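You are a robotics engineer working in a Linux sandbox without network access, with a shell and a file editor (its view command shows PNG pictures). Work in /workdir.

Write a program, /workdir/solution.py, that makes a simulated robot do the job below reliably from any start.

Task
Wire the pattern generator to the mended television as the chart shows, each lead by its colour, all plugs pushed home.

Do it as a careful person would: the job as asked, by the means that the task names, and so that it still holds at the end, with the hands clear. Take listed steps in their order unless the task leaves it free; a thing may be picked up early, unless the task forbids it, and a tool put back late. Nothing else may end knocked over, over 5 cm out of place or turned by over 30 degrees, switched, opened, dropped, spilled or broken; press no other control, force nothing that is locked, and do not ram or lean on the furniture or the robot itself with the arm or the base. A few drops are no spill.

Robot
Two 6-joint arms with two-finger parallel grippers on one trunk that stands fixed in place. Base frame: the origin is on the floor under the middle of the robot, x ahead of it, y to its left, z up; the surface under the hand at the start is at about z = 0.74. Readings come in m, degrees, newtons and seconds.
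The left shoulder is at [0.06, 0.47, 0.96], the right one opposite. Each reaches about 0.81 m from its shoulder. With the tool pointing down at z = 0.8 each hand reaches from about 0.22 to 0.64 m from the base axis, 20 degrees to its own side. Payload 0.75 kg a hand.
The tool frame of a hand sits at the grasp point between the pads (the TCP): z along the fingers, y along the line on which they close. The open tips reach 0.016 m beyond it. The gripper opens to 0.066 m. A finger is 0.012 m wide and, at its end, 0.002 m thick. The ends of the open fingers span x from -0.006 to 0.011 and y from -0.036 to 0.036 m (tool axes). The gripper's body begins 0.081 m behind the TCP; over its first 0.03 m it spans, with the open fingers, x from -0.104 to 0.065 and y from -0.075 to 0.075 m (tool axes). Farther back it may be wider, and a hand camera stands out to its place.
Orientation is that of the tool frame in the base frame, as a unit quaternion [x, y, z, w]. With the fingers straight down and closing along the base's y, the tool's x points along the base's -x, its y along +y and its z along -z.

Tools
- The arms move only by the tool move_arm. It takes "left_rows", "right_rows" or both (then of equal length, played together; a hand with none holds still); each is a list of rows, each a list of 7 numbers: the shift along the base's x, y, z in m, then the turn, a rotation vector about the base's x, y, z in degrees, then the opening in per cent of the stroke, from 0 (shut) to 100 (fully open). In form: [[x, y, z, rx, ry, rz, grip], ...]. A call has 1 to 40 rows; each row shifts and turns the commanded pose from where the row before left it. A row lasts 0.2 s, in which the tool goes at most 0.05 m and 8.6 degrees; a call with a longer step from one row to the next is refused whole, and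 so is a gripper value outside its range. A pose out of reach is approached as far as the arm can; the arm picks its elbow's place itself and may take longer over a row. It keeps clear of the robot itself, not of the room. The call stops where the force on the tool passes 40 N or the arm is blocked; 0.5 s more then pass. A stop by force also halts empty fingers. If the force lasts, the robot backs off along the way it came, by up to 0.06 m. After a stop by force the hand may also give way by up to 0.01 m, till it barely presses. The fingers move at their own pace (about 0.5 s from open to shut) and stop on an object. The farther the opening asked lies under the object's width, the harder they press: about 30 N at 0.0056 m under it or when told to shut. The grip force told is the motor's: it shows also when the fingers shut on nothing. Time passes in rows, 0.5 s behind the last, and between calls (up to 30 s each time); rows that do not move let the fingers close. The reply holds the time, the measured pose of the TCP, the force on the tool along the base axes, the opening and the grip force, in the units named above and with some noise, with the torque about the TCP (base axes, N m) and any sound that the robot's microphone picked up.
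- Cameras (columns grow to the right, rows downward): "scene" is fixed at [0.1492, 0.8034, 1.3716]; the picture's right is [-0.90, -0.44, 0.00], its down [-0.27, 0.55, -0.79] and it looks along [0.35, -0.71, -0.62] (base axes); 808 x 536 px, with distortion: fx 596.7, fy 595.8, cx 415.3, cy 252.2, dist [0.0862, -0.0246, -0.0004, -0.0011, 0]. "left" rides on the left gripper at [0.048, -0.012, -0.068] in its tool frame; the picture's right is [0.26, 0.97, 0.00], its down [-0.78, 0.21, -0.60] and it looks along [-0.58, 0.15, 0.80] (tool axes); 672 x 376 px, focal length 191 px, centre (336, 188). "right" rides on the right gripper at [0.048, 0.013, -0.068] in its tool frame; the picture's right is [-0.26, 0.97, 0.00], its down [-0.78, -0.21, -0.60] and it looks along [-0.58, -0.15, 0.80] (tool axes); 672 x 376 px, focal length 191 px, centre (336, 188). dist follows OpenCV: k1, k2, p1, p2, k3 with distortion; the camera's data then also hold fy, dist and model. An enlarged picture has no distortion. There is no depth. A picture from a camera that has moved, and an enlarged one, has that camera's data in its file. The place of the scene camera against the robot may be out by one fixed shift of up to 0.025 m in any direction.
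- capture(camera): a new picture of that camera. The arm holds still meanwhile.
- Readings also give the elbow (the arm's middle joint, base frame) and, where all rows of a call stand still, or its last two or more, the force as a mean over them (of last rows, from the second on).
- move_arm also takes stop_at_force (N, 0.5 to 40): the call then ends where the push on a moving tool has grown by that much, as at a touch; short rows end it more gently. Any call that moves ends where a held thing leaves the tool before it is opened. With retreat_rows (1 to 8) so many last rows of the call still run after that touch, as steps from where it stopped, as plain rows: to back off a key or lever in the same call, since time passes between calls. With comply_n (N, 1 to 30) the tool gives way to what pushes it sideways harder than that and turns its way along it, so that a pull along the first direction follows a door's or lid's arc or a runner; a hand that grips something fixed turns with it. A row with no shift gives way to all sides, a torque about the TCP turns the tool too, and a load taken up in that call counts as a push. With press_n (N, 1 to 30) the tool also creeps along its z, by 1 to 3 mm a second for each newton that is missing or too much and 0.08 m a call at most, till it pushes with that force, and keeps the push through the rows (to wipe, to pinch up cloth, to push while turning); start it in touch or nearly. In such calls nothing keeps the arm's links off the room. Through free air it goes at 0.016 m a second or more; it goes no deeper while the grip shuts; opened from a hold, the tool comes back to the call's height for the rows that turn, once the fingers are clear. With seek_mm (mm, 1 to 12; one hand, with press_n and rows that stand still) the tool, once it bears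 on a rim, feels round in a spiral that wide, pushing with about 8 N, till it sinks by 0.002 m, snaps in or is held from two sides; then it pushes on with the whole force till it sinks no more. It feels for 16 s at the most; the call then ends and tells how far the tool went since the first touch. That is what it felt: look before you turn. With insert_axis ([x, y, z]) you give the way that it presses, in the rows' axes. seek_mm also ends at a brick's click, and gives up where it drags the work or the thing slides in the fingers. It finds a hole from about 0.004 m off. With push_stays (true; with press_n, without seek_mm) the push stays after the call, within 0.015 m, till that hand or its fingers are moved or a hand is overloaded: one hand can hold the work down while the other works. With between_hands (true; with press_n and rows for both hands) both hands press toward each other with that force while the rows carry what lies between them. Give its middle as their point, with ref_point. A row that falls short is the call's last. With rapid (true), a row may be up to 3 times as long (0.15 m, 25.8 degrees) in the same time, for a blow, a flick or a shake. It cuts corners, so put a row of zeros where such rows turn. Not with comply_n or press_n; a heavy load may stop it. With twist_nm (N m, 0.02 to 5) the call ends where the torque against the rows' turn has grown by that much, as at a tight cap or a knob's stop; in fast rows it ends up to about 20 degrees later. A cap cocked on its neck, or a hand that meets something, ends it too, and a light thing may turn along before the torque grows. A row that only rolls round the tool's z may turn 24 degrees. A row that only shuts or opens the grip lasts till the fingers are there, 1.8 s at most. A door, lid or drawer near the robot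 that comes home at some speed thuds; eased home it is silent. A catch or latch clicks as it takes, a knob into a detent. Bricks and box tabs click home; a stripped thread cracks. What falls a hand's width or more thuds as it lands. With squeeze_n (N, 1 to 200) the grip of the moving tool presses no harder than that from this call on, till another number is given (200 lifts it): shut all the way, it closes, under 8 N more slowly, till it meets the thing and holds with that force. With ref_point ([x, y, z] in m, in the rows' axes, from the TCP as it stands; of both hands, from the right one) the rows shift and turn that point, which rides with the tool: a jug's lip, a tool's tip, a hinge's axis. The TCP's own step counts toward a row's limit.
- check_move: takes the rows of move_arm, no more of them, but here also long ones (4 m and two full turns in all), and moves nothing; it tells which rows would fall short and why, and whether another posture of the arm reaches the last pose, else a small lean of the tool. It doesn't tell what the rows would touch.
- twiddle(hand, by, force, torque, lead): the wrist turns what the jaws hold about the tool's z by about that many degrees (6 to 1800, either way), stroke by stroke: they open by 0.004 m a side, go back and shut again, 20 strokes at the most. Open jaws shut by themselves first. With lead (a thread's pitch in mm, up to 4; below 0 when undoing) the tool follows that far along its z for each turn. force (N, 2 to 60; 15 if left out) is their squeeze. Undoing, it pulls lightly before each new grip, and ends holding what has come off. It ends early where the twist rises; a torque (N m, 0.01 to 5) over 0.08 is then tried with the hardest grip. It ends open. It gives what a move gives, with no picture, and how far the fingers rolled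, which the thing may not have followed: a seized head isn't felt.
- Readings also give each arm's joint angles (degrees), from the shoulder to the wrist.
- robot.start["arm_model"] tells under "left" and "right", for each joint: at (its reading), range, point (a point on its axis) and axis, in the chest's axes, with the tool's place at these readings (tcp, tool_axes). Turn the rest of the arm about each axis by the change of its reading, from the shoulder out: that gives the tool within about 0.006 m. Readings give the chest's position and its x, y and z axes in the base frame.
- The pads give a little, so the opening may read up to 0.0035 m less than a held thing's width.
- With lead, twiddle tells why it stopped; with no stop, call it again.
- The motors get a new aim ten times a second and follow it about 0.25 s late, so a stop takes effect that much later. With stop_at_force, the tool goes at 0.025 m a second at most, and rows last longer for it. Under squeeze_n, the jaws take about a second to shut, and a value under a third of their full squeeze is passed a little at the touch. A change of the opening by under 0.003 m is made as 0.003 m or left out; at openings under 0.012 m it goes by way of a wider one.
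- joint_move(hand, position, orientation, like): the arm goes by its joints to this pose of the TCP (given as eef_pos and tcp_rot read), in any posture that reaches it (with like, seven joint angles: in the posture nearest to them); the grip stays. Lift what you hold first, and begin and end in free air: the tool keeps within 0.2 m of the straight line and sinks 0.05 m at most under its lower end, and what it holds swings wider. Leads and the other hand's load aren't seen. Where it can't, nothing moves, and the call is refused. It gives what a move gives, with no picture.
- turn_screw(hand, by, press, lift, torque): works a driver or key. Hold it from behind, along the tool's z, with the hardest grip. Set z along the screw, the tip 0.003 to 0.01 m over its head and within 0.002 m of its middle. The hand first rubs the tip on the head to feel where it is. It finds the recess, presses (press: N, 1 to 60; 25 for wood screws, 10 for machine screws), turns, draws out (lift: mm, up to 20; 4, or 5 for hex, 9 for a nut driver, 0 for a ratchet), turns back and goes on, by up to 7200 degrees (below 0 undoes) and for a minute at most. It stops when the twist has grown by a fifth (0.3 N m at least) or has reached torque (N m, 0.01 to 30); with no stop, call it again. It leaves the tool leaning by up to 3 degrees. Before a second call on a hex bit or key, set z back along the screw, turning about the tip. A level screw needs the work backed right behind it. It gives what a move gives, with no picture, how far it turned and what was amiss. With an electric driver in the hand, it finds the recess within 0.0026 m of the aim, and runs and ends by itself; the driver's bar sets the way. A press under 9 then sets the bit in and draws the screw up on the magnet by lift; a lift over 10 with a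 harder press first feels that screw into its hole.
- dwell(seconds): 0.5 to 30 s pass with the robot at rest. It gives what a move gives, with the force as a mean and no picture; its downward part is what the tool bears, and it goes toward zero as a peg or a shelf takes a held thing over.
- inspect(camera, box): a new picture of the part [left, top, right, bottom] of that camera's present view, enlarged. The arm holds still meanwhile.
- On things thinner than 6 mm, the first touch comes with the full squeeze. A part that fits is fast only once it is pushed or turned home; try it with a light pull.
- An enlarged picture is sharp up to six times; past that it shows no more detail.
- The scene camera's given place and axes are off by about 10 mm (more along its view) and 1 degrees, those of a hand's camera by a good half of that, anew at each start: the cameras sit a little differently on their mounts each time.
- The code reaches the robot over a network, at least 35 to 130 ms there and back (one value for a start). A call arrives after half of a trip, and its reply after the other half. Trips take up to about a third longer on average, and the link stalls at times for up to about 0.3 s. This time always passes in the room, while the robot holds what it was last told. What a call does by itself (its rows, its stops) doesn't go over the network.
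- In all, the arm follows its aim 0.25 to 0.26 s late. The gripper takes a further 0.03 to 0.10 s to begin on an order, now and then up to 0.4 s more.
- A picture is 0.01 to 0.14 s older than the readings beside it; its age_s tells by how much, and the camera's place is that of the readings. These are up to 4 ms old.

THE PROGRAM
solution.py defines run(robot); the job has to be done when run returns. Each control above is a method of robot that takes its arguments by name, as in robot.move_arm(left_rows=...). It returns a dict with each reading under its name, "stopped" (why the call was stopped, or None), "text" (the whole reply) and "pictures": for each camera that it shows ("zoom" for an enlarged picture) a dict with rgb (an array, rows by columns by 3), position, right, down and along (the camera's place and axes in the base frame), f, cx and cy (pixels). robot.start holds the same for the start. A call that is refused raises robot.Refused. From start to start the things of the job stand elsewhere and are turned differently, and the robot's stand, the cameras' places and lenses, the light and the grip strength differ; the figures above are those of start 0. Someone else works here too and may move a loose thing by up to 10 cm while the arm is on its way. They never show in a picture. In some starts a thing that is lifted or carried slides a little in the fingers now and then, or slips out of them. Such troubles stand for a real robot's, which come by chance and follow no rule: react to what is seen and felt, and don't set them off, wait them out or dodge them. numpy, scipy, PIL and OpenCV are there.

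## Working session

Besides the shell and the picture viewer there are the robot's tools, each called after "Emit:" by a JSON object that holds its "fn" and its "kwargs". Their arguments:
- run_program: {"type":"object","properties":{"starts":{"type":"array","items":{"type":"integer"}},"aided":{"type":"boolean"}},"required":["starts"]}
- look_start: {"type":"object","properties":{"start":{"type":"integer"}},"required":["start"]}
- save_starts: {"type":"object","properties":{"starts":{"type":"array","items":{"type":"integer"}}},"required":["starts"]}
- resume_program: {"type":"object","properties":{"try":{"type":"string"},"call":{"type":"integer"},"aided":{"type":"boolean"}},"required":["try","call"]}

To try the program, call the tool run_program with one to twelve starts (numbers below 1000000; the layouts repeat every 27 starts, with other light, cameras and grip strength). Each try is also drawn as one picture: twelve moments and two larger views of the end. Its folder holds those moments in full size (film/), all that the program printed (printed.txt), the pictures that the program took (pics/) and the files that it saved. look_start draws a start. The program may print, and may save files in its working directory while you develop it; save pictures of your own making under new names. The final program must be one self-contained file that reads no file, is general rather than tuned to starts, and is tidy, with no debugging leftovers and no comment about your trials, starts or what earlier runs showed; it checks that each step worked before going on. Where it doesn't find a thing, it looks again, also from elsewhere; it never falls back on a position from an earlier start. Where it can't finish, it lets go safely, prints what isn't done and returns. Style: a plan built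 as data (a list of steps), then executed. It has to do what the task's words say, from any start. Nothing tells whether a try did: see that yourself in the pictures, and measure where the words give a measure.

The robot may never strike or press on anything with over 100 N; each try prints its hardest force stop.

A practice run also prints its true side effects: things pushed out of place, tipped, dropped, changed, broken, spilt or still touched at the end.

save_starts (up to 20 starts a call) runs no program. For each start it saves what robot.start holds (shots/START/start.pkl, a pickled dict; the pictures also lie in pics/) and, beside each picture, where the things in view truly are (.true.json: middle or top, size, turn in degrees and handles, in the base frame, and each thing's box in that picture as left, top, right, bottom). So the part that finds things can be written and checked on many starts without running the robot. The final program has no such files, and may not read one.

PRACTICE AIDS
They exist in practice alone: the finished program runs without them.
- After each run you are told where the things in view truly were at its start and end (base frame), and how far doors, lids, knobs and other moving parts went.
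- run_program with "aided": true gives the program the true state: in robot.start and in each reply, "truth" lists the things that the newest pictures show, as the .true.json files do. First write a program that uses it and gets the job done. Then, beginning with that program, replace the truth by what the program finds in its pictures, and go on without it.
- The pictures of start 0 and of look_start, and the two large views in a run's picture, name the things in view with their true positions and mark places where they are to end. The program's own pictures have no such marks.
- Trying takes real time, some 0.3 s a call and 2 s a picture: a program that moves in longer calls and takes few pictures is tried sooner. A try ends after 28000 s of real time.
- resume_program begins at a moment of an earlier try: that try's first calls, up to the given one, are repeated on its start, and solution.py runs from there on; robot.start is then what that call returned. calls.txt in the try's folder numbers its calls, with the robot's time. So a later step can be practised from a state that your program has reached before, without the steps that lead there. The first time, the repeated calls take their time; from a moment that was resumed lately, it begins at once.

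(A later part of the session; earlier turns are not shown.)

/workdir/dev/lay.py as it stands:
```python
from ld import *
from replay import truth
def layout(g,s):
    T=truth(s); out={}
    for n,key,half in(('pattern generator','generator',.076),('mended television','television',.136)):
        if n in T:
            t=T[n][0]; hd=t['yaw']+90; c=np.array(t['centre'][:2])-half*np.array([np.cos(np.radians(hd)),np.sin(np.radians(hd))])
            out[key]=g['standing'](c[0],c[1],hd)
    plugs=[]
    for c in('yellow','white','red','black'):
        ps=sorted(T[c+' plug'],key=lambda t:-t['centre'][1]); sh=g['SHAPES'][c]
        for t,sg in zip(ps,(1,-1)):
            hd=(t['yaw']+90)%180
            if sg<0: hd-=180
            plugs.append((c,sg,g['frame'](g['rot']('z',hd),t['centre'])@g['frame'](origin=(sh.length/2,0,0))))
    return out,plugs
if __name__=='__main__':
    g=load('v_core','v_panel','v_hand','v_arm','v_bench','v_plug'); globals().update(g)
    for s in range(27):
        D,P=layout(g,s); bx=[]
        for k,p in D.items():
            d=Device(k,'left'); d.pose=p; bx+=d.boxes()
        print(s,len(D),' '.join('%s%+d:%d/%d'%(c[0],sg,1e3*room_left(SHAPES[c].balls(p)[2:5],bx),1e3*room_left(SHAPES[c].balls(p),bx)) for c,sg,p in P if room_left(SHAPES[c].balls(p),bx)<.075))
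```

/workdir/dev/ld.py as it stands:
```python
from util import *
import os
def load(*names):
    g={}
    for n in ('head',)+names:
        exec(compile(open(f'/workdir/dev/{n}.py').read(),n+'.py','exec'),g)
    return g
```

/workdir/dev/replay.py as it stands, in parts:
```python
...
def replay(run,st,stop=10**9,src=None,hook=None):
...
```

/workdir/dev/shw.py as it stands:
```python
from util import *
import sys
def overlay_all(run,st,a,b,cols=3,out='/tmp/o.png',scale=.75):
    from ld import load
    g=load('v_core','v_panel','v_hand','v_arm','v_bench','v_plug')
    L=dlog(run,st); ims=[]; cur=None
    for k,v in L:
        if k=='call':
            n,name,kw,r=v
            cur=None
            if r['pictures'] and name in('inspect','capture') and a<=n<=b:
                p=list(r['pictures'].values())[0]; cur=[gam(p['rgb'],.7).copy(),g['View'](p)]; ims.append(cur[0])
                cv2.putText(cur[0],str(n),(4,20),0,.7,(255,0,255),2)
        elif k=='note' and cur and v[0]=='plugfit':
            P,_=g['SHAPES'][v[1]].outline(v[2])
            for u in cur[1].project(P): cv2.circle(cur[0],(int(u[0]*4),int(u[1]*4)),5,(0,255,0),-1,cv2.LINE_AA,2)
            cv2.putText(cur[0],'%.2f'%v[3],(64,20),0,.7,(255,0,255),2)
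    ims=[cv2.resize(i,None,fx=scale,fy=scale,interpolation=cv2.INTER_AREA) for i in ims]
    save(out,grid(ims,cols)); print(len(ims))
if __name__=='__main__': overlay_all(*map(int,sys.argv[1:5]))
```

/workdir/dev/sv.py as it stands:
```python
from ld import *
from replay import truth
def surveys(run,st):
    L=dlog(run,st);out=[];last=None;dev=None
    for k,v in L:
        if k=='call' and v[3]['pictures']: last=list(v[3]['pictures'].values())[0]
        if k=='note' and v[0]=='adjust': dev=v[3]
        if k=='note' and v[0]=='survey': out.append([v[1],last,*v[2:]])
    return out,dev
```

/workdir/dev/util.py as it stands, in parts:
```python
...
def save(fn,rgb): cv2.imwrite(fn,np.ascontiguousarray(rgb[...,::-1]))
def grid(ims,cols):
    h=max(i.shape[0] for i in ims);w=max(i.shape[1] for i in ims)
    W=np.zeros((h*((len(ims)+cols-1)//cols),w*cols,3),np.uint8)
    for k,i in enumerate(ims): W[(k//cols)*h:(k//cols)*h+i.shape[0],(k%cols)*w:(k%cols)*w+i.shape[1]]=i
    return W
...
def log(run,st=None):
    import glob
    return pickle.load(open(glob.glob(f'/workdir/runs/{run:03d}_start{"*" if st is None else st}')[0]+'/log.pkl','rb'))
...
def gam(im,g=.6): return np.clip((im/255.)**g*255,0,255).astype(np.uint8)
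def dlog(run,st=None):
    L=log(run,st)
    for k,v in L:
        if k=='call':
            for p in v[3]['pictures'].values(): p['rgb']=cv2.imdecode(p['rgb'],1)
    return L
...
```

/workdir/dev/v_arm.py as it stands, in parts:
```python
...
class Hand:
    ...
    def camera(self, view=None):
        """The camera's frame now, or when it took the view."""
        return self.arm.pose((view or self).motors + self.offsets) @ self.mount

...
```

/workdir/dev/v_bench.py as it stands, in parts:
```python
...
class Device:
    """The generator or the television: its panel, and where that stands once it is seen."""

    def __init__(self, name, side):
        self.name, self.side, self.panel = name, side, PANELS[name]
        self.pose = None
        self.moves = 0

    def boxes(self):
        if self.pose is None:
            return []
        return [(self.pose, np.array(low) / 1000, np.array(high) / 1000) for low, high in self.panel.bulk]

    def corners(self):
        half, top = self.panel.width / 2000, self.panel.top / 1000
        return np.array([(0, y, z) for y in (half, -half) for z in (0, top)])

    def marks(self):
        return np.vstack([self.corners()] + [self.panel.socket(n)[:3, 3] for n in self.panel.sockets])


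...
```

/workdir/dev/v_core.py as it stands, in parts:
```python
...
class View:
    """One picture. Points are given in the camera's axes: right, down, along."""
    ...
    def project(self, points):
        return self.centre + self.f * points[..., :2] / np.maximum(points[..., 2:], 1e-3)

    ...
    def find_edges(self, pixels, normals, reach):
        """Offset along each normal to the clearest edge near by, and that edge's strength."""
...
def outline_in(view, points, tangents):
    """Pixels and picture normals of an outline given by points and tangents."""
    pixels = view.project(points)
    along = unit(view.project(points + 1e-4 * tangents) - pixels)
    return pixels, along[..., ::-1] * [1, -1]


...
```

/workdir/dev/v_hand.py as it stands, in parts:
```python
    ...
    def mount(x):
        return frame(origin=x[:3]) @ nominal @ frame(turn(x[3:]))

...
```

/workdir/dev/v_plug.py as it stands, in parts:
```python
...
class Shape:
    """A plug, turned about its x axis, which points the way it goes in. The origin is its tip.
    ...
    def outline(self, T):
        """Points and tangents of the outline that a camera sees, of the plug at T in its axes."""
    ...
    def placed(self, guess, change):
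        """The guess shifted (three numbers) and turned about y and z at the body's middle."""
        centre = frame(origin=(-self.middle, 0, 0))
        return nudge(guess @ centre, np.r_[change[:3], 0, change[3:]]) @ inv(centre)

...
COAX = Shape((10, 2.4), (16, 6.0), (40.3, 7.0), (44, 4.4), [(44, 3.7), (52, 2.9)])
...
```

```bash
cd /workdir/dev; cat > an15.py <<'E'
from ld import *
import sys
np.set_printoptions(precision=1,linewidth=200)
A=[]
for st in sys.argv[2].split(','):
    n=0
    for k,v in log(int(sys.argv[1]),int(st)):
        if k=='call': n=v[0]; r=v[3]; side='left' if 'left_rows' in v[2] else 'right'; rows=v[2].get(side+'_rows')
        if k=='call' and r['stopped'] and 'block' in r['stopped']: print(n,'BLOCK; rows sum',(np.sum(rows,0)[:3]*1e3),r['t'])
        if k=='note' and v[0]=='strain':
            _,q,s,J,F=v; F=np.array(r.get(side+'_mean force',F)); tau=-J.T@np.r_[F,r[side+'_ft_torque']]
            print(n,'lead',(J[:3]@s*1e3),'%.0f'%(np.linalg.norm(J[:3]@s)*1e3),'strain',np.degrees(s),'tau',tau,'F',F)
            A.append(np.r_[s,tau])
A=np.array(A)
for j in range(6):
    X=np.c_[A[:,j],np.sign(A[:,j])]; print(j,np.linalg.lstsq(X,A[:,6+j],rcond=None)[0])
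E
python an15.py 15 0,5
```

```text
109 lead [ 28.7 -27.2   5.4] 40 strain [-3.8 -0.5  0.1 -0.9  0.1  0.3] tau [-4.4 -0.4 -1.1 -1.2 -0.1 -0. ] F [-8.5  2.4  0.5]
110 lead [ 45.7 -43.    8.6] 63 strain [-6.  -0.7 -0.1 -1.3  0.2  0.5] tau [-7.4 -1.5 -1.7 -1.9  0.5  0.1] F [-12.3   5.4  -1.7]
111 BLOCK; rows sum [ 19.  -18.8   3.2] 192.1
177 lead [ 19.8 -20.7   4.9] 29 strain [-3.  -0.4 -0.2 -0.7  0.1  0.5] tau [-3.5 -0.7 -2.4 -0.9 -0.7  0.2] F [-10.3  -0.2   0.6]
178 lead [ 34.6 -32.4   8.4] 48 strain [-4.9 -0.5 -0.6 -1.2 -0.3  0.4] tau [-5.5 -2.3 -5.3 -1.7 -2.   0.2] F [-18.5  -2.4  -0.5]
179 lead [ 49.4 -44.3  12.7] 68 strain [-6.8 -0.7 -0.9 -1.7 -0.7 -0.3] tau [-8.3 -3.4 -7.9 -2.6 -3.4  0.1] F [-28.1  -3.1  -0.5]
180 BLOCK; rows sum [ 9.4 -9.5  2.8] 275.7
257 lead [25.7 32.6  4. ] 42 strain [-4.1 -0.4  0.3 -1.2  0.1  0.2] tau [-4.6  0.2 -1.2 -1.4 -0.3 -0.1] F [-10.3  -3.3   2.1]
258 lead [40.1 51.   6.3] 65 strain [-6.5 -0.5  0.1 -1.7  0.3  0.5] tau [-8.   0.7 -0.2 -1.9  0.7  0. ] F [-12.5  -9.3   2.3]
343 lead [19.9 27.7  3.6] 34 strain [-3.6 -0.3 -0.  -0.6  0.7  0.4] tau [-3.8 -0.4 -2.3 -1.  -0.1  0.1] F [-11.4  -1.2   1.8]
344 lead [32.4 44.8  5.8] 56 strain [-5.8 -0.5 -0.1 -1.2  1.   0.5] tau [-6.9 -0.6 -2.3 -1.5  0.9 -0. ] F [-15.2  -5.9   1.1]
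345 BLOCK; rows sum [14.6 20.2  2.3] 452.0
109 lead [13.2 17.1  5.2] 22 strain [-2.6 -0.5 -0.2 -0.5  0.1  0.3] tau [-2.8 -1.4 -2.7 -1.  -0.4  0. ] F [-9.1 -1.9 -0.4]
110 lead [22.3 27.6  8. ] 36 strain [-4.2 -0.6 -0.4 -1.3 -0.1  0.3] tau [-5.1 -1.8 -4.  -1.7 -0.4 -0. ] F [-14.8  -4.5  -0.5]
111 lead [17.2 21.4 10. ] 29 strain [-3.1 -0.9 -0.4 -1.3  0.1  2.9] tau [-4.  -4.4 -5.3 -1.2 -0.6  0.4] F [-12.3  -2.5  -6.3]
199 lead [ 19.3 -17.    5.8] 26 strain [-2.8 -0.4 -0.4 -0.7 -0.   0.8] tau [-3.3 -1.4 -2.9 -0.9 -0.6  0.1] F [-10.2  -0.2  -0.2]
200 lead [ 31.7 -26.9   9.1] 43 strain [-4.4 -0.5 -0.6 -1.7 -0.3  1.5] tau [-5.2 -2.  -4.8 -1.5 -1.   0.1] F [-17.1  -1.2   0.3]
201 lead [ 42.9 -36.9  12.2] 58 strain [-6.  -0.7 -0.9 -1.8 -0.2  1.2] tau [-7.4 -2.5 -5.8 -1.9 -0.8  0.1] F [-22.   -0.2  -0.2]
202 BLOCK; rows sum [ 9.3 -8.5  2.7] 301.7
244 lead [22.2 24.   5.5] 33 strain [-3.4 -0.5  0.  -1.3 -0.4 -0.2] tau [-4.1  0.7 -1.8 -1.2 -0.5 -0.2] F [-12.4  -0.9   4. ]
245 lead [33.7 37.2  8.8] 51 strain [-5.2 -0.7 -0.  -1.7 -0.3  0.2] tau [-6.1 -1.2 -2.5 -1.7  0.2 -0.1] F [-13.5  -4.3   0. ]
246 lead [41.9 49.7 11.9] 66 strain [-6.6 -1.1  0.1 -2.1  0.   0.5] tau [-8.  -2.7 -3.8 -2.2  0.4 -0.1] F [-17.   -6.1  -2.3]
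288 lead [16.2 18.8  5.8] 25 strain [-2.8 -0.4 -0.4 -0.3  0.   0.1] tau [-3.1 -1.6 -2.7 -1.  -0.2 -0. ] F [-8.9 -1.6 -1. ]
289 lead [26.3 30.2  9.4] 41 strain [-4.4 -0.6 -0.6 -0.8  0.   0.3] tau [-5.  -2.2 -4.8 -1.3 -0.6  0.2] F [-16.6  -0.9  -0.3]
290 lead [30.1 35.2 12.2] 48 strain [-5.1 -0.9 -0.7 -1.   0.1  0.4] tau [-5.3 -4.3 -7.  -1.7 -0.8  0.3] F [-19.6   0.7  -4.1]
371 lead [ 21.4 -20.    5.4] 30 strain [-2.9 -0.4 -0.2 -0.8  0.4  0.5] tau [-3.  -1.1 -2.3 -1.1 -0.6  0.1] F [-9.1 -0.8  0.1]
372 lead [ 36.7 -31.1   8.6] 49 strain [-4.8 -0.4 -0.6 -1.6  0.2  0.6] tau [-5.1 -2.1 -5.2 -2.  -1.5  0.1] F [-19.   -5.1   0.5]
373 lead [ 48.8 -43.3  12. ] 66 strain [-6.6 -0.7 -0.7 -1.7  0.4  0.8] tau [-7.6 -2.9 -4.8 -2.3 -0.8  0.3] F [-19.8   0.5  -1.5]
0 [71.6 -0.4]
1 [278.   -1.1]
2 [482.7  -0.1]
3 [47.6  0.5]
4 [111.6  -0.3]
5 [7.7 0. ]
```

```bash
cd /workdir/dev; python - <<'E'
from util import *
import shw
shw.overlay_all(15,0,366,405,cols=4,scale=.55,out='/tmp/o.png')
shw.overlay_all(15,5,235,297,cols=4,scale=.55,out='/tmp/o2.png')
E
```

```text
15
17
```

View /tmp/o.png

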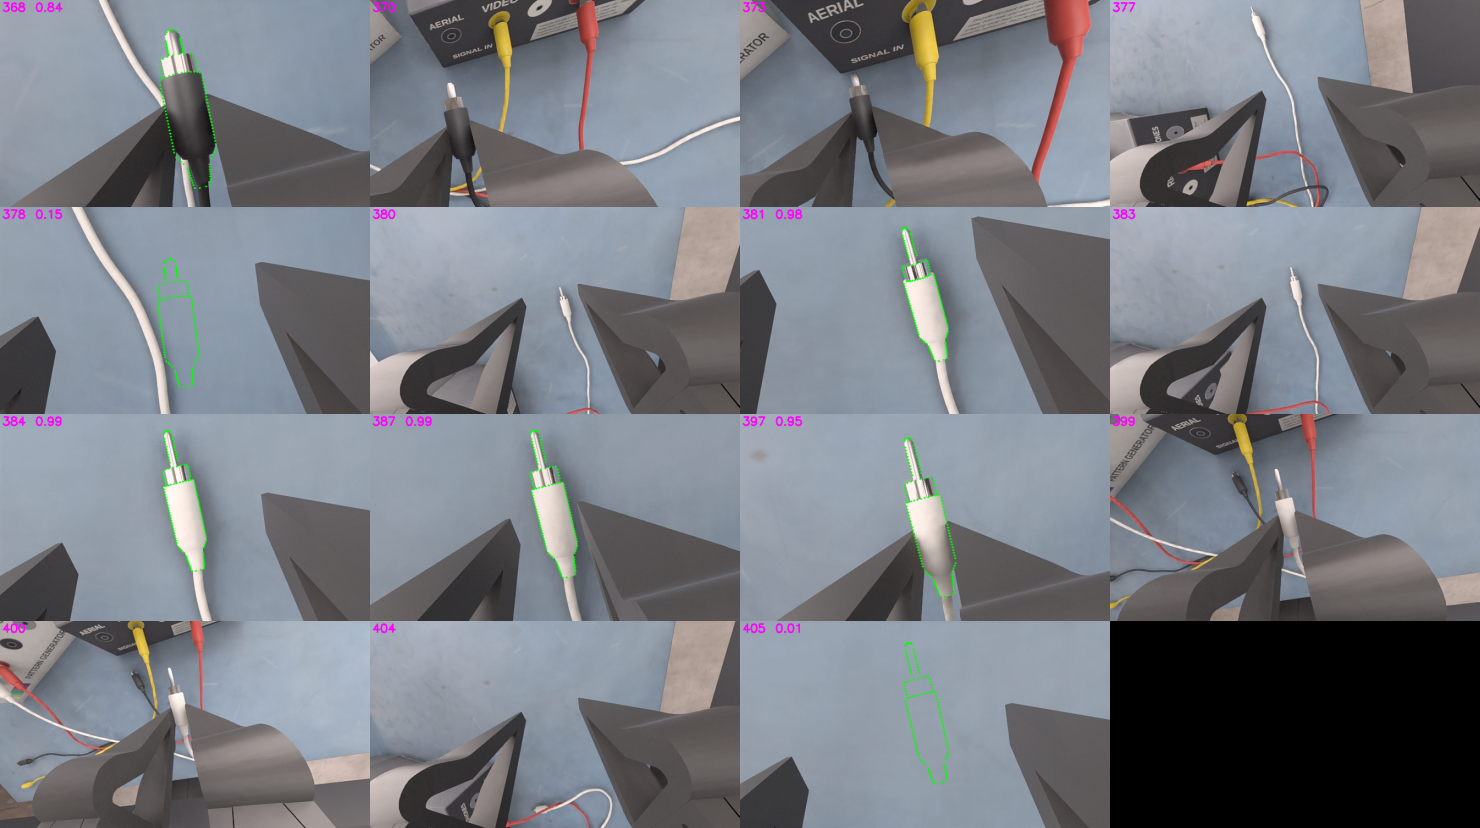

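```bash
cd /workdir/dev; python tr.py 15 0 214 257 survey plugfit | cut -c1-120; python tr.py 15 0 368 402 survey plugfit advance| grep match; python tr.py 15 0 168 177 survey plugfit match
```

```text
214 measure [-6.8 0.1 -0.1] [0.2 0.1 -0.1] back33.1 bite3.6 y-0.1 tilt30.4 yaw0.0
215  adv 2.8 [-5.2 0.1 -0.3] [-3 8 3]
216  adv 2.8 [-2.4 0.3 -0.2] [-4 8 3]
217  adv 2.8 [0.7 -1.2 -0.1] [-2 4 2]
218  adv 2.8 [0.8 -1.2 -0.2] [-3 2 3]
219  adv 2.8 [0.7 -1.3 -0.4] [-6 6 5]
220  match close 0.82 [0.98 0.98]
221 measure [0.8 -1.2 0.3] [-0.2 -0.7 0.1] back33.2 bite3.8 y-0.1 tilt29.7 yaw-0.0
225  match close 0.80 [0.99 0.98]
226 measure [-24.9 0.1 3.3] [-0.5 0.6 0.2] back33.1 bite3.5 y-0.1 tilt30.2 yaw-0.1
227  adv 6.9 [-18.4 -2.2 0.3] [-2 8 1]
228  adv 4.0 [-14.7 -0.4 -0.3] [-2 7 3]
229  adv 4.0 [-10.6 -0.1 -0.1] [-3 7 3]
230  adv 3.6 [-6.4 0.4 0.7] [-3 8 3]
231  match close 0.85 [0.98 0.98]
232 measure [-6.2 0.6 0.2] [-0.0 0.1 -0.1] back33.1 bite3.5 y-0.1 tilt30.4 yaw0.0
233  adv 2.8 [-3.6 0.4 -1.0] [-3 7 2]
234  adv 2.8 [-1.1 -0.7 -0.7] [-3 9 2]
235  adv 2.8 [1.3 -0.9 -0.1] [-4 9 2]
236  adv 2.8 [1.2 -1.0 -1.1] [-6 11 2]
237  adv 2.8 [1.2 -1.0 -1.1] [-6 9 3]
238  match close 0.81 [0.98 0.98]
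239 measure [1.0 -1.0 0.1] [-0.1 -0.7 0.1] back33.2 bite3.8 y-0.1 tilt29.5 yaw0.0
243  match close 0.78 [1.00 1.00]
244 measure [-26.2 2.0 1.2] [-0.2 0.9 0.7] back33.1 bite3.5 y-0.1 tilt30.1 yaw-0.1
245  adv 8.2 [-18.0 -0.8 0.6] [-1 6 4]
246  adv 4.0 [-14.3 -0.4 0.6] [-3 8 3]
247  adv 4.0 [-10.4 0.3 -0.2] [-3 7 3]
248  adv 3.4 [-6.4 0.9 -0.2] [-2 7 2]
249  match close 0.84 [0.98 0.97]
250 measure [-6.5 0.8 -0.1] [0.1 0.6 0.0] back33.1 bite3.6 y-0.0 tilt30.4 yaw0.1
251  adv 2.8 [-4.3 0.3 -0.3] [-3 8 1]
252  adv 2.8 [-2.2 -0.2 -0.9] [-3 7 1]
253  adv 2.8 [0.7 0.6 -0.2] [-4 8 3]
254  adv 2.8 [2.4 0.0 -0.3] [-5 9 2]
255  adv 2.8 [4.1 -0.1 -0.4] [-6 10 4]
256  adv 2.8 [7.0 -0.2 -0.6] [-6 13 5]
257 push 7 [9.6 -0.8 -0.6] ('', array([-11.,  -0.,   3.]), array([-0.3,  0.1,  0.4]))
370  match near 0.41 [0.90 0.90]
373  match close 0.27 []
399  match near 0.24 []
400  match far 0.24 []
168 measure [-7.1 0.4 0.7] [0.0 -0.4 0.0] back34.8 bite2.7 y0.1 tilt25.2 yaw0.0
169  adv 2.8 [-4.4 0.2 0.4] [-5 -7 2]
170  adv 2.8 [-1.3 -0.2 -0.1] [-6 -6 1]
171  adv 2.8 [1.4 -0.1 -0.7] [-6 -6 2]
172  adv 2.8 [2.8 0.1 -0.3] [-8 -6 4]
173  adv 2.8 [3.8 0.4 -1.9] [-8 -7 2]
174  adv 2.8 [4.2 0.3 -2.7] [-10 -9 4]
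176 measure [4.1 0.1 0.7] [-0.1 -4.1 -0.5] back34.8 bite2.9 y0.1 tilt20.7 yaw0.3
177 push 7 [7.5 0.5 1.1] ('', array([-10.,   0.,  -0.]), array([ 0.2, -2.3,  0.1]))
```

View /tmp/o2.png

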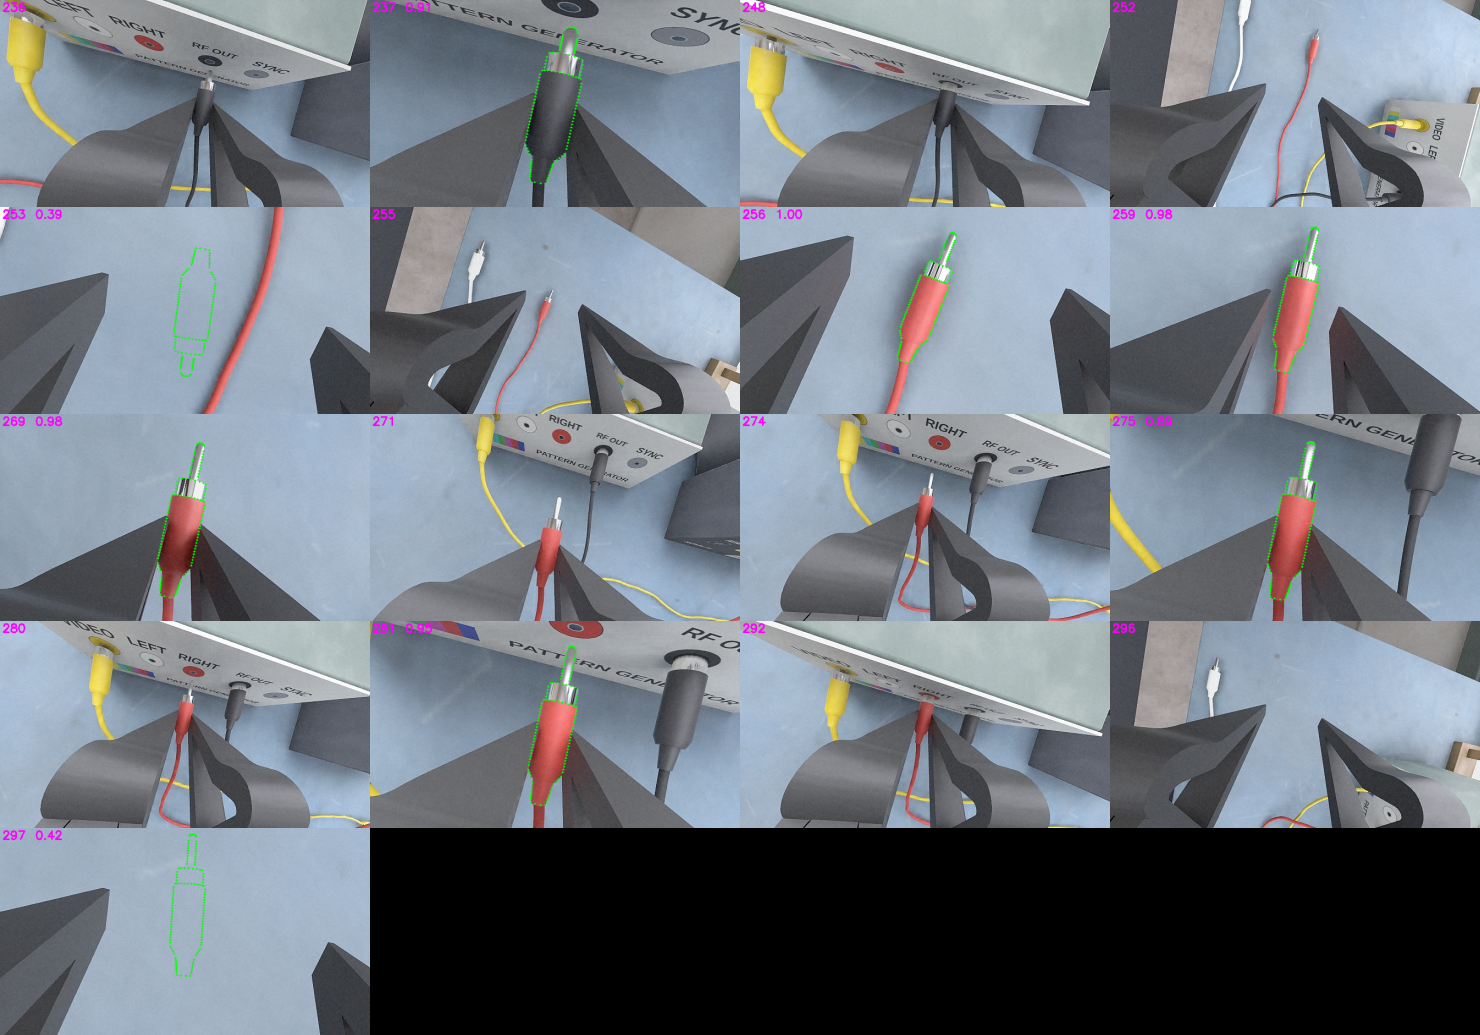

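```bash
cd /workdir/dev; python - <<'E'
from replay import *
for st,n,side,dev in ((0,370,'right','television'),(0,399,'right','television'),(5,271,'left','generator')):
    g,b=replay(15,st,n)
    h=b.hands[side]; d=b.devices[dev]
    C=g['inv'](d.pose)@h.camera(); P=g['inv'](d.pose)@h.pose
    print(st,n,'cam',C[:3,3],'along',C[:3,2],'hand',P[:3,3],P[:3,2],np.degrees(h.q).round(0),h.lens.f,h.lens.size,h.lens.centre, h.mount[:3,3])
    print(h.lens.project(g['apply'](g['inv'](C),d.corners())).round())
    L=log(15,st); print([v[2] for k,v in L if k=='call' and v[0]==n])
E
```

```text
found 8
y t r 0.0 True in; r g l 10.0 laid; r t r 1.6 False in; r g l 0.0 True in; w g l 14.0 laid; w g l 14.0 laid; w g l 0.0 True in; b t r 0.0 0 370 cam [-0.1014  0.0705  0.2063] along [-0.0594  0.1465 -0.9874] hand [-0.1023  0.0857  0.1275] [ 0.537  -0.0046 -0.8435] [ 63.  38.  76. -36.  56. -99.] 190.6 [672 376] [335.5 187.5] [ 0.0431  0.0159 -0.066 ]
[[ 306.   85.]
 [ 264.   20.]
 [ 535.   17.]
 [ 719. -143.]]
[{'camera': 'right', 'box': [215, 0, 672, 255]}]
found 8
y t r 0.0 True in; r g l 10.0 laid; r t r 1.6 False in; r g l 0.0 True in; w g l 14.0 laid; w g l 14.0 laid; w g l 0.0 True in; b t r 0.0 ! the panel isn't to be made out; ! its plug is no longer where it was seen; w t r 0.6 0 399 cam [-0.0931 -0.0121  0.2077] along [-0.2658  0.1469 -0.9528] hand [-0.1106  0.0032  0.1308] [ 0.3472 -0.0057 -0.9378] [  55.   26.   92.  -22.   52. -113.] 190.6 [672 376] [335.5 187.5] [ 0.0431  0.0159 -0.066 ]
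[[ 214.   64.]
 [ 104.   13.]
 [ 443.  -13.]
 [ 546. -176.]]
[{'camera': 'right', 'box': [50, 0, 623, 321]}]
found 8
y g l 1.6 ! the panel isn't to be made out; ! its plug is no longer where it was seen; r t r 0.6 laid; r t r 14.0 laid; r t r 0.0 False in; b g l 0.0 ! the panel isn't to be made out; ! its plug is no longer where it was seen; r g l 0.0 5 271 cam [-0.1057  0.0131  0.2136] along [-0.104  -0.1481 -0.9835] hand [-0.1166  0.0013  0.1331] [ 0.4912  0.0062 -0.871 ] [ 50.  17. 111. -38.  41. -99.] 190.6 [672 376] [335.5 187.5] [ 0.0489 -0.0126 -0.0647]
[[ 237.   31.]
 [ 160. -102.]
 [ 438.   95.]
 [ 533.   45.]]
[{'camera': 'left', 'box': [105, 0, 581, 266]}]
```

```bash
cd /workdir/dev; python - <<'E'
from util import *
import shw
shw.overlay_all(15,0,262,326,cols=4,scale=.55,out='/tmp/o.png')
E
```

```text
13
```

View /tmp/o.png

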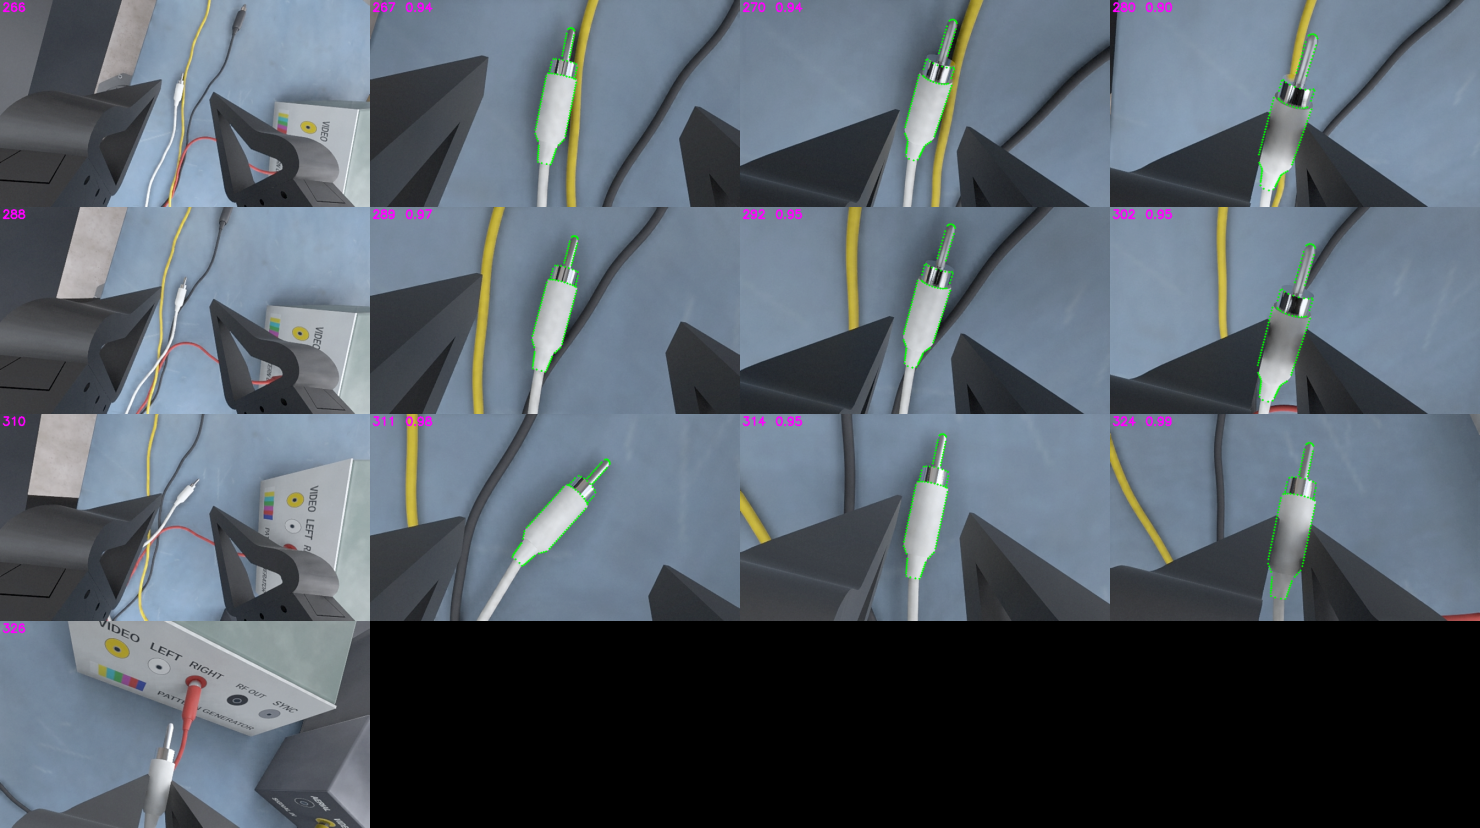

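```bash
cd /workdir/dev; python - <<'E'
from ld import *
g=load('v_core','v_panel','v_hand','v_arm','v_bench','v_plug')
ims=[];keep=[]
for st in (0,5):
    cur=None
    for k,v in dlog(15,st):
        if k=='call':
            n,name,kw,r=v; cur=None
            if r['pictures'] and name in('inspect','capture'): p=list(r['pictures'].values())[0]; cur=p
        elif k=='note' and cur and v[0]=='plugfit' and v[1]=='black' and v[3]>.7:
            V=g['View'](cur); P,_=g['COAX'].outline(v[2]); U=V.project(P); keep.append((cur,v[2]))
            if np.linalg.norm(v[2][:3,3])<.125:
                c=U.mean(0); s=2.0; M=np.array([[s,0,200-s*c[0]],[0,s,330-s*c[1]]])
                im=cv2.warpAffine(gam(cur['rgb'],.6),M,(400,660),flags=cv2.INTER_CUBIC)
                for u in U@M[:,:2].T+M[:,2]: cv2.circle(im,(int(u[0]*4),int(u[1]*4)),5,(0,255,0),-1,cv2.LINE_AA,2)
                cv2.putText(im,f'{st}:{n} {v[3]:.2f}',(4,20),0,.7,(255,0,255),2); ims.append(im)
pickle.dump(keep,open('/tmp/black.pkl','wb')); print(len(keep),len(ims))
save('/tmp/o.png',grid(ims[:4],4))
E
```

```text
12 6
```

View /tmp/o.png

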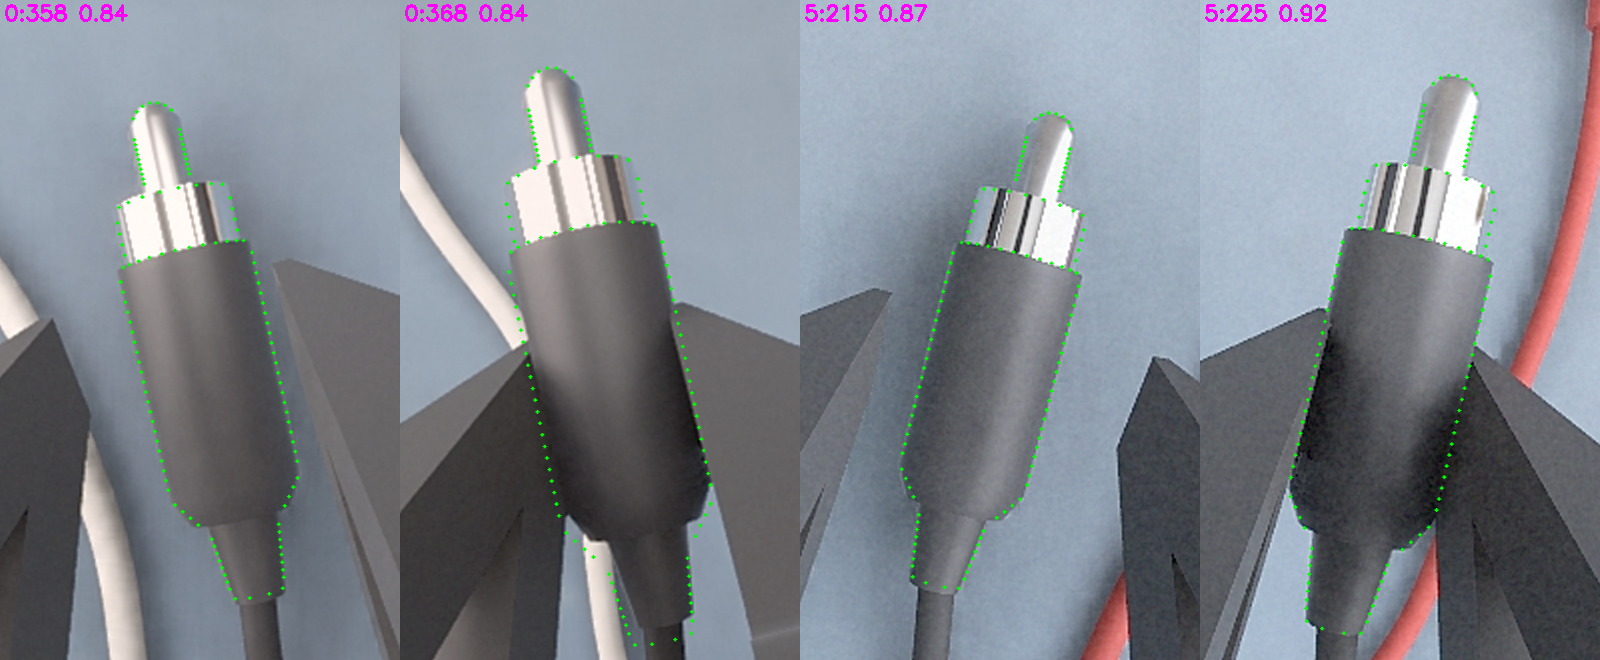

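```bash
cd /workdir/dev; cat > fit_black.py <<'E'
from ld import *
g=load('v_core','v_panel','v_hand','v_arm','v_bench','v_plug'); globals().update(g)
K=[(View(p),T) for p,T in pickle.load(open('/tmp/black.pkl','rb'))]
K=[k for i,k in enumerate(K) if np.linalg.norm(k[1][:3,3])<.17]
d0=np.array([10,2.4,16,6.0,40.3,44,4.4,3.7,52,2.9])
def mk(d): return Shape((d[0],d[1]),(d[2],d[3]),(d[4],7.0),(d[5],d[6]),[(d[5],d[7]),(d[8],d[9])])
x=np.r_[d0/1000,np.zeros(5*len(K))]
def outl(x,i): S=mk(x[:10]*1000); return S.outline(COAX.placed(K[i][1],x[10+5*i:15+5*i]))
for it,r in enumerate((.8,.6,.4,.3)):
    F=[]
    for i,(V,T) in enumerate(K):
        P,t=outl(x,i); U,N=outline_in(V,P,t); o,s=V.find_edges(U,N,max(2,r*.001*V.f/np.linalg.norm(T[:3,3]))); F.append((U+N*o[:,None],N,(s>.45)*s/(s+1)))
    def res(x): return np.concatenate([((K[i][0].project(outl(x,i)[0])-F[i][0])*F[i][1]).sum(1)*F[i][2] for i in range(len(K))])
    x=least_squares(res,x,loss='cauchy',f_scale=.5,x_scale=.001,max_nfev=12).x; print((x[:10]*1000).round(2))
print(len(K))
E
python fit_black.py
```

```text
[ 9.59  2.5  15.76  5.96 40.43 37.64  9.79  4.56 52.59  2.88]
[  9.53   2.54  15.72   5.94  40.18 -26.    69.11  12.55  52.83   2.87]
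[  9.52   2.55  15.71   5.93  40.11 -25.18  68.17  12.39  52.88   2.89]
[    9.52     2.55    15.72     5.93    40.35  1220.18 -1094.83  -142.07    52.91     2.9 ]
8
```

```bash
cd /workdir/dev; sed -i 's/def mk(d): return Shape((d\[0\],d\[1\]),(d\[2\],d\[3\]),(d\[4\],7.0),(d\[5\],d\[6\]),\[(d\[5\],d\[7\])/def mk(d): return Shape((d[0],d[1]),(d[2],d[3]),(d[4],7.0),(44,d[6]),[(44,d[7])/' fit_black.py; python fit_black.py; cat t_det.py t_plan.py; python tr.py 12 10 0 75 match plugfit | cut -c1-100
```

```text
[ 9.57  2.5  15.73  5.96 40.49 44.    5.14  3.79 52.6   2.88]
[    9.54     2.54    15.72     5.94    40.57 -5027.66     5.23     3.83    52.85     2.89]
[     9.53      2.54     15.72      5.94     40.52 -70407.33      5.27      3.83     52.88      2.87]
[       9.53        2.55       15.73        5.93       40.5  -2112223.24        5.27        3.82       52.88        2.88]
8
from sv import *
globals().update(load('v_core','v_panel','v_hand','v_arm','v_bench','v_plug'))
import time,sys
bad=[];TP=[];FP=[]
for st in map(int,sys.argv[2:]):
    S,dev=surveys(int(sys.argv[1]),st);T=truth(st)
    D=[Device(n,'') for n in dev]
    for d in D: d.pose=dev[d.name]
    boxes=[ROBOT_BASE]+[b for d in D for b in d.boxes()]
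    t0=time.time();hit={}
    for i,(sd,p,C,M,w) in enumerate(S):
        v=View(p);v.visible=past_fingers(M,w)
        m=TableMap(v,C,(.42,C[1,3]),(.25,.3),boxes)
        for col in SHAPES:
            for sc,P in m.plugs(col):
                c=apply(P,(-.028,0,0));ts=sorted(T[col+' plug'],key=lambda t:-t['centre'][1])
                d=[np.linalg.norm(c[:2]-t['centre'][:2]) for t in ts];k=int(np.argmin(d))
                ok=d[k]<.025 and P[1,0]*(1 if k==0 else -1)>0
                (TP if ok else FP).append(sc)
                if ok: hit[col,k]=max(hit.get((col,k),0),sc)
                if not ok or sc<.7:
                    u=m.pixels(c);im=cv2.getRectSubPix(m.image.astype(np.uint8),(120,120),tuple(map(float,u)));im=cv2.resize(im,None,fx=1.5,fy=1.5)
                    cv2.putText(im,f'{st} {col[0]} {sc:.2f} {"ok" if ok else "rev" if d[k]<.025 else "FP"} {heading_of(P):.0f}',(2,12),0,.42,(0,255,0));bad.append(im)
    print(st,len(hit),np.round(sorted(hit.values()),2),round(time.time()-t0,1))
print(len(TP),len(FP),np.round(sorted(FP)[::-1][:20],2))
save('/tmp/a.png',grid(bad[:48],8))
from lay import *
import time,sys
g=load('v_core','v_panel','v_hand','v_arm','v_bench','v_plug','v_job'); globals().update(g)
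class R:
    def __init__(s,st): s.start=start(st)
    def dwell(s,**k): return s.start
    def capture(s,**k): return s.start
for s in range(27):
    D,P=layout(g,s)
    if len(D)<2: continue
    t=time.time(); b=Job(R(s))
    for k,p in D.items(): b.devices[k].pose=p
    b.loose=[Plug(c,p) for c,sg,p in P]; out=[]
    for k in range(8):
        so,aside=b.next_socket([x for x in b.sockets if not x.filled]); p=b.plug_for(so)
        c=b.choose_hold(p,so)
        out.append('%s%s%s:%s'%(so.colour[0],so.device.name[0],'*'*aside,'none' if c is None else '%s%.1f'%(c[1].side[0],c[0])))
        so.filled=True; b.loose.remove(p)
    print(s,' '.join(out),round(time.time()-t,1))
53 survey yellow 0.90 [442 224 746] True
54 survey white 1.00 [386 272 746] True
55 survey red 1.08 [450 100 746] True
58 survey black 0.69 [202 74 747] False
62 survey yellow 1.01 [392 -332 746] True
63 survey red 1.04 [382 -466 746] True
64 survey black 0.77 [456 12 747] False
65 survey black 0.71 [204 -194 747] False
74 survey white 0.90 [262 -286 746] True
```

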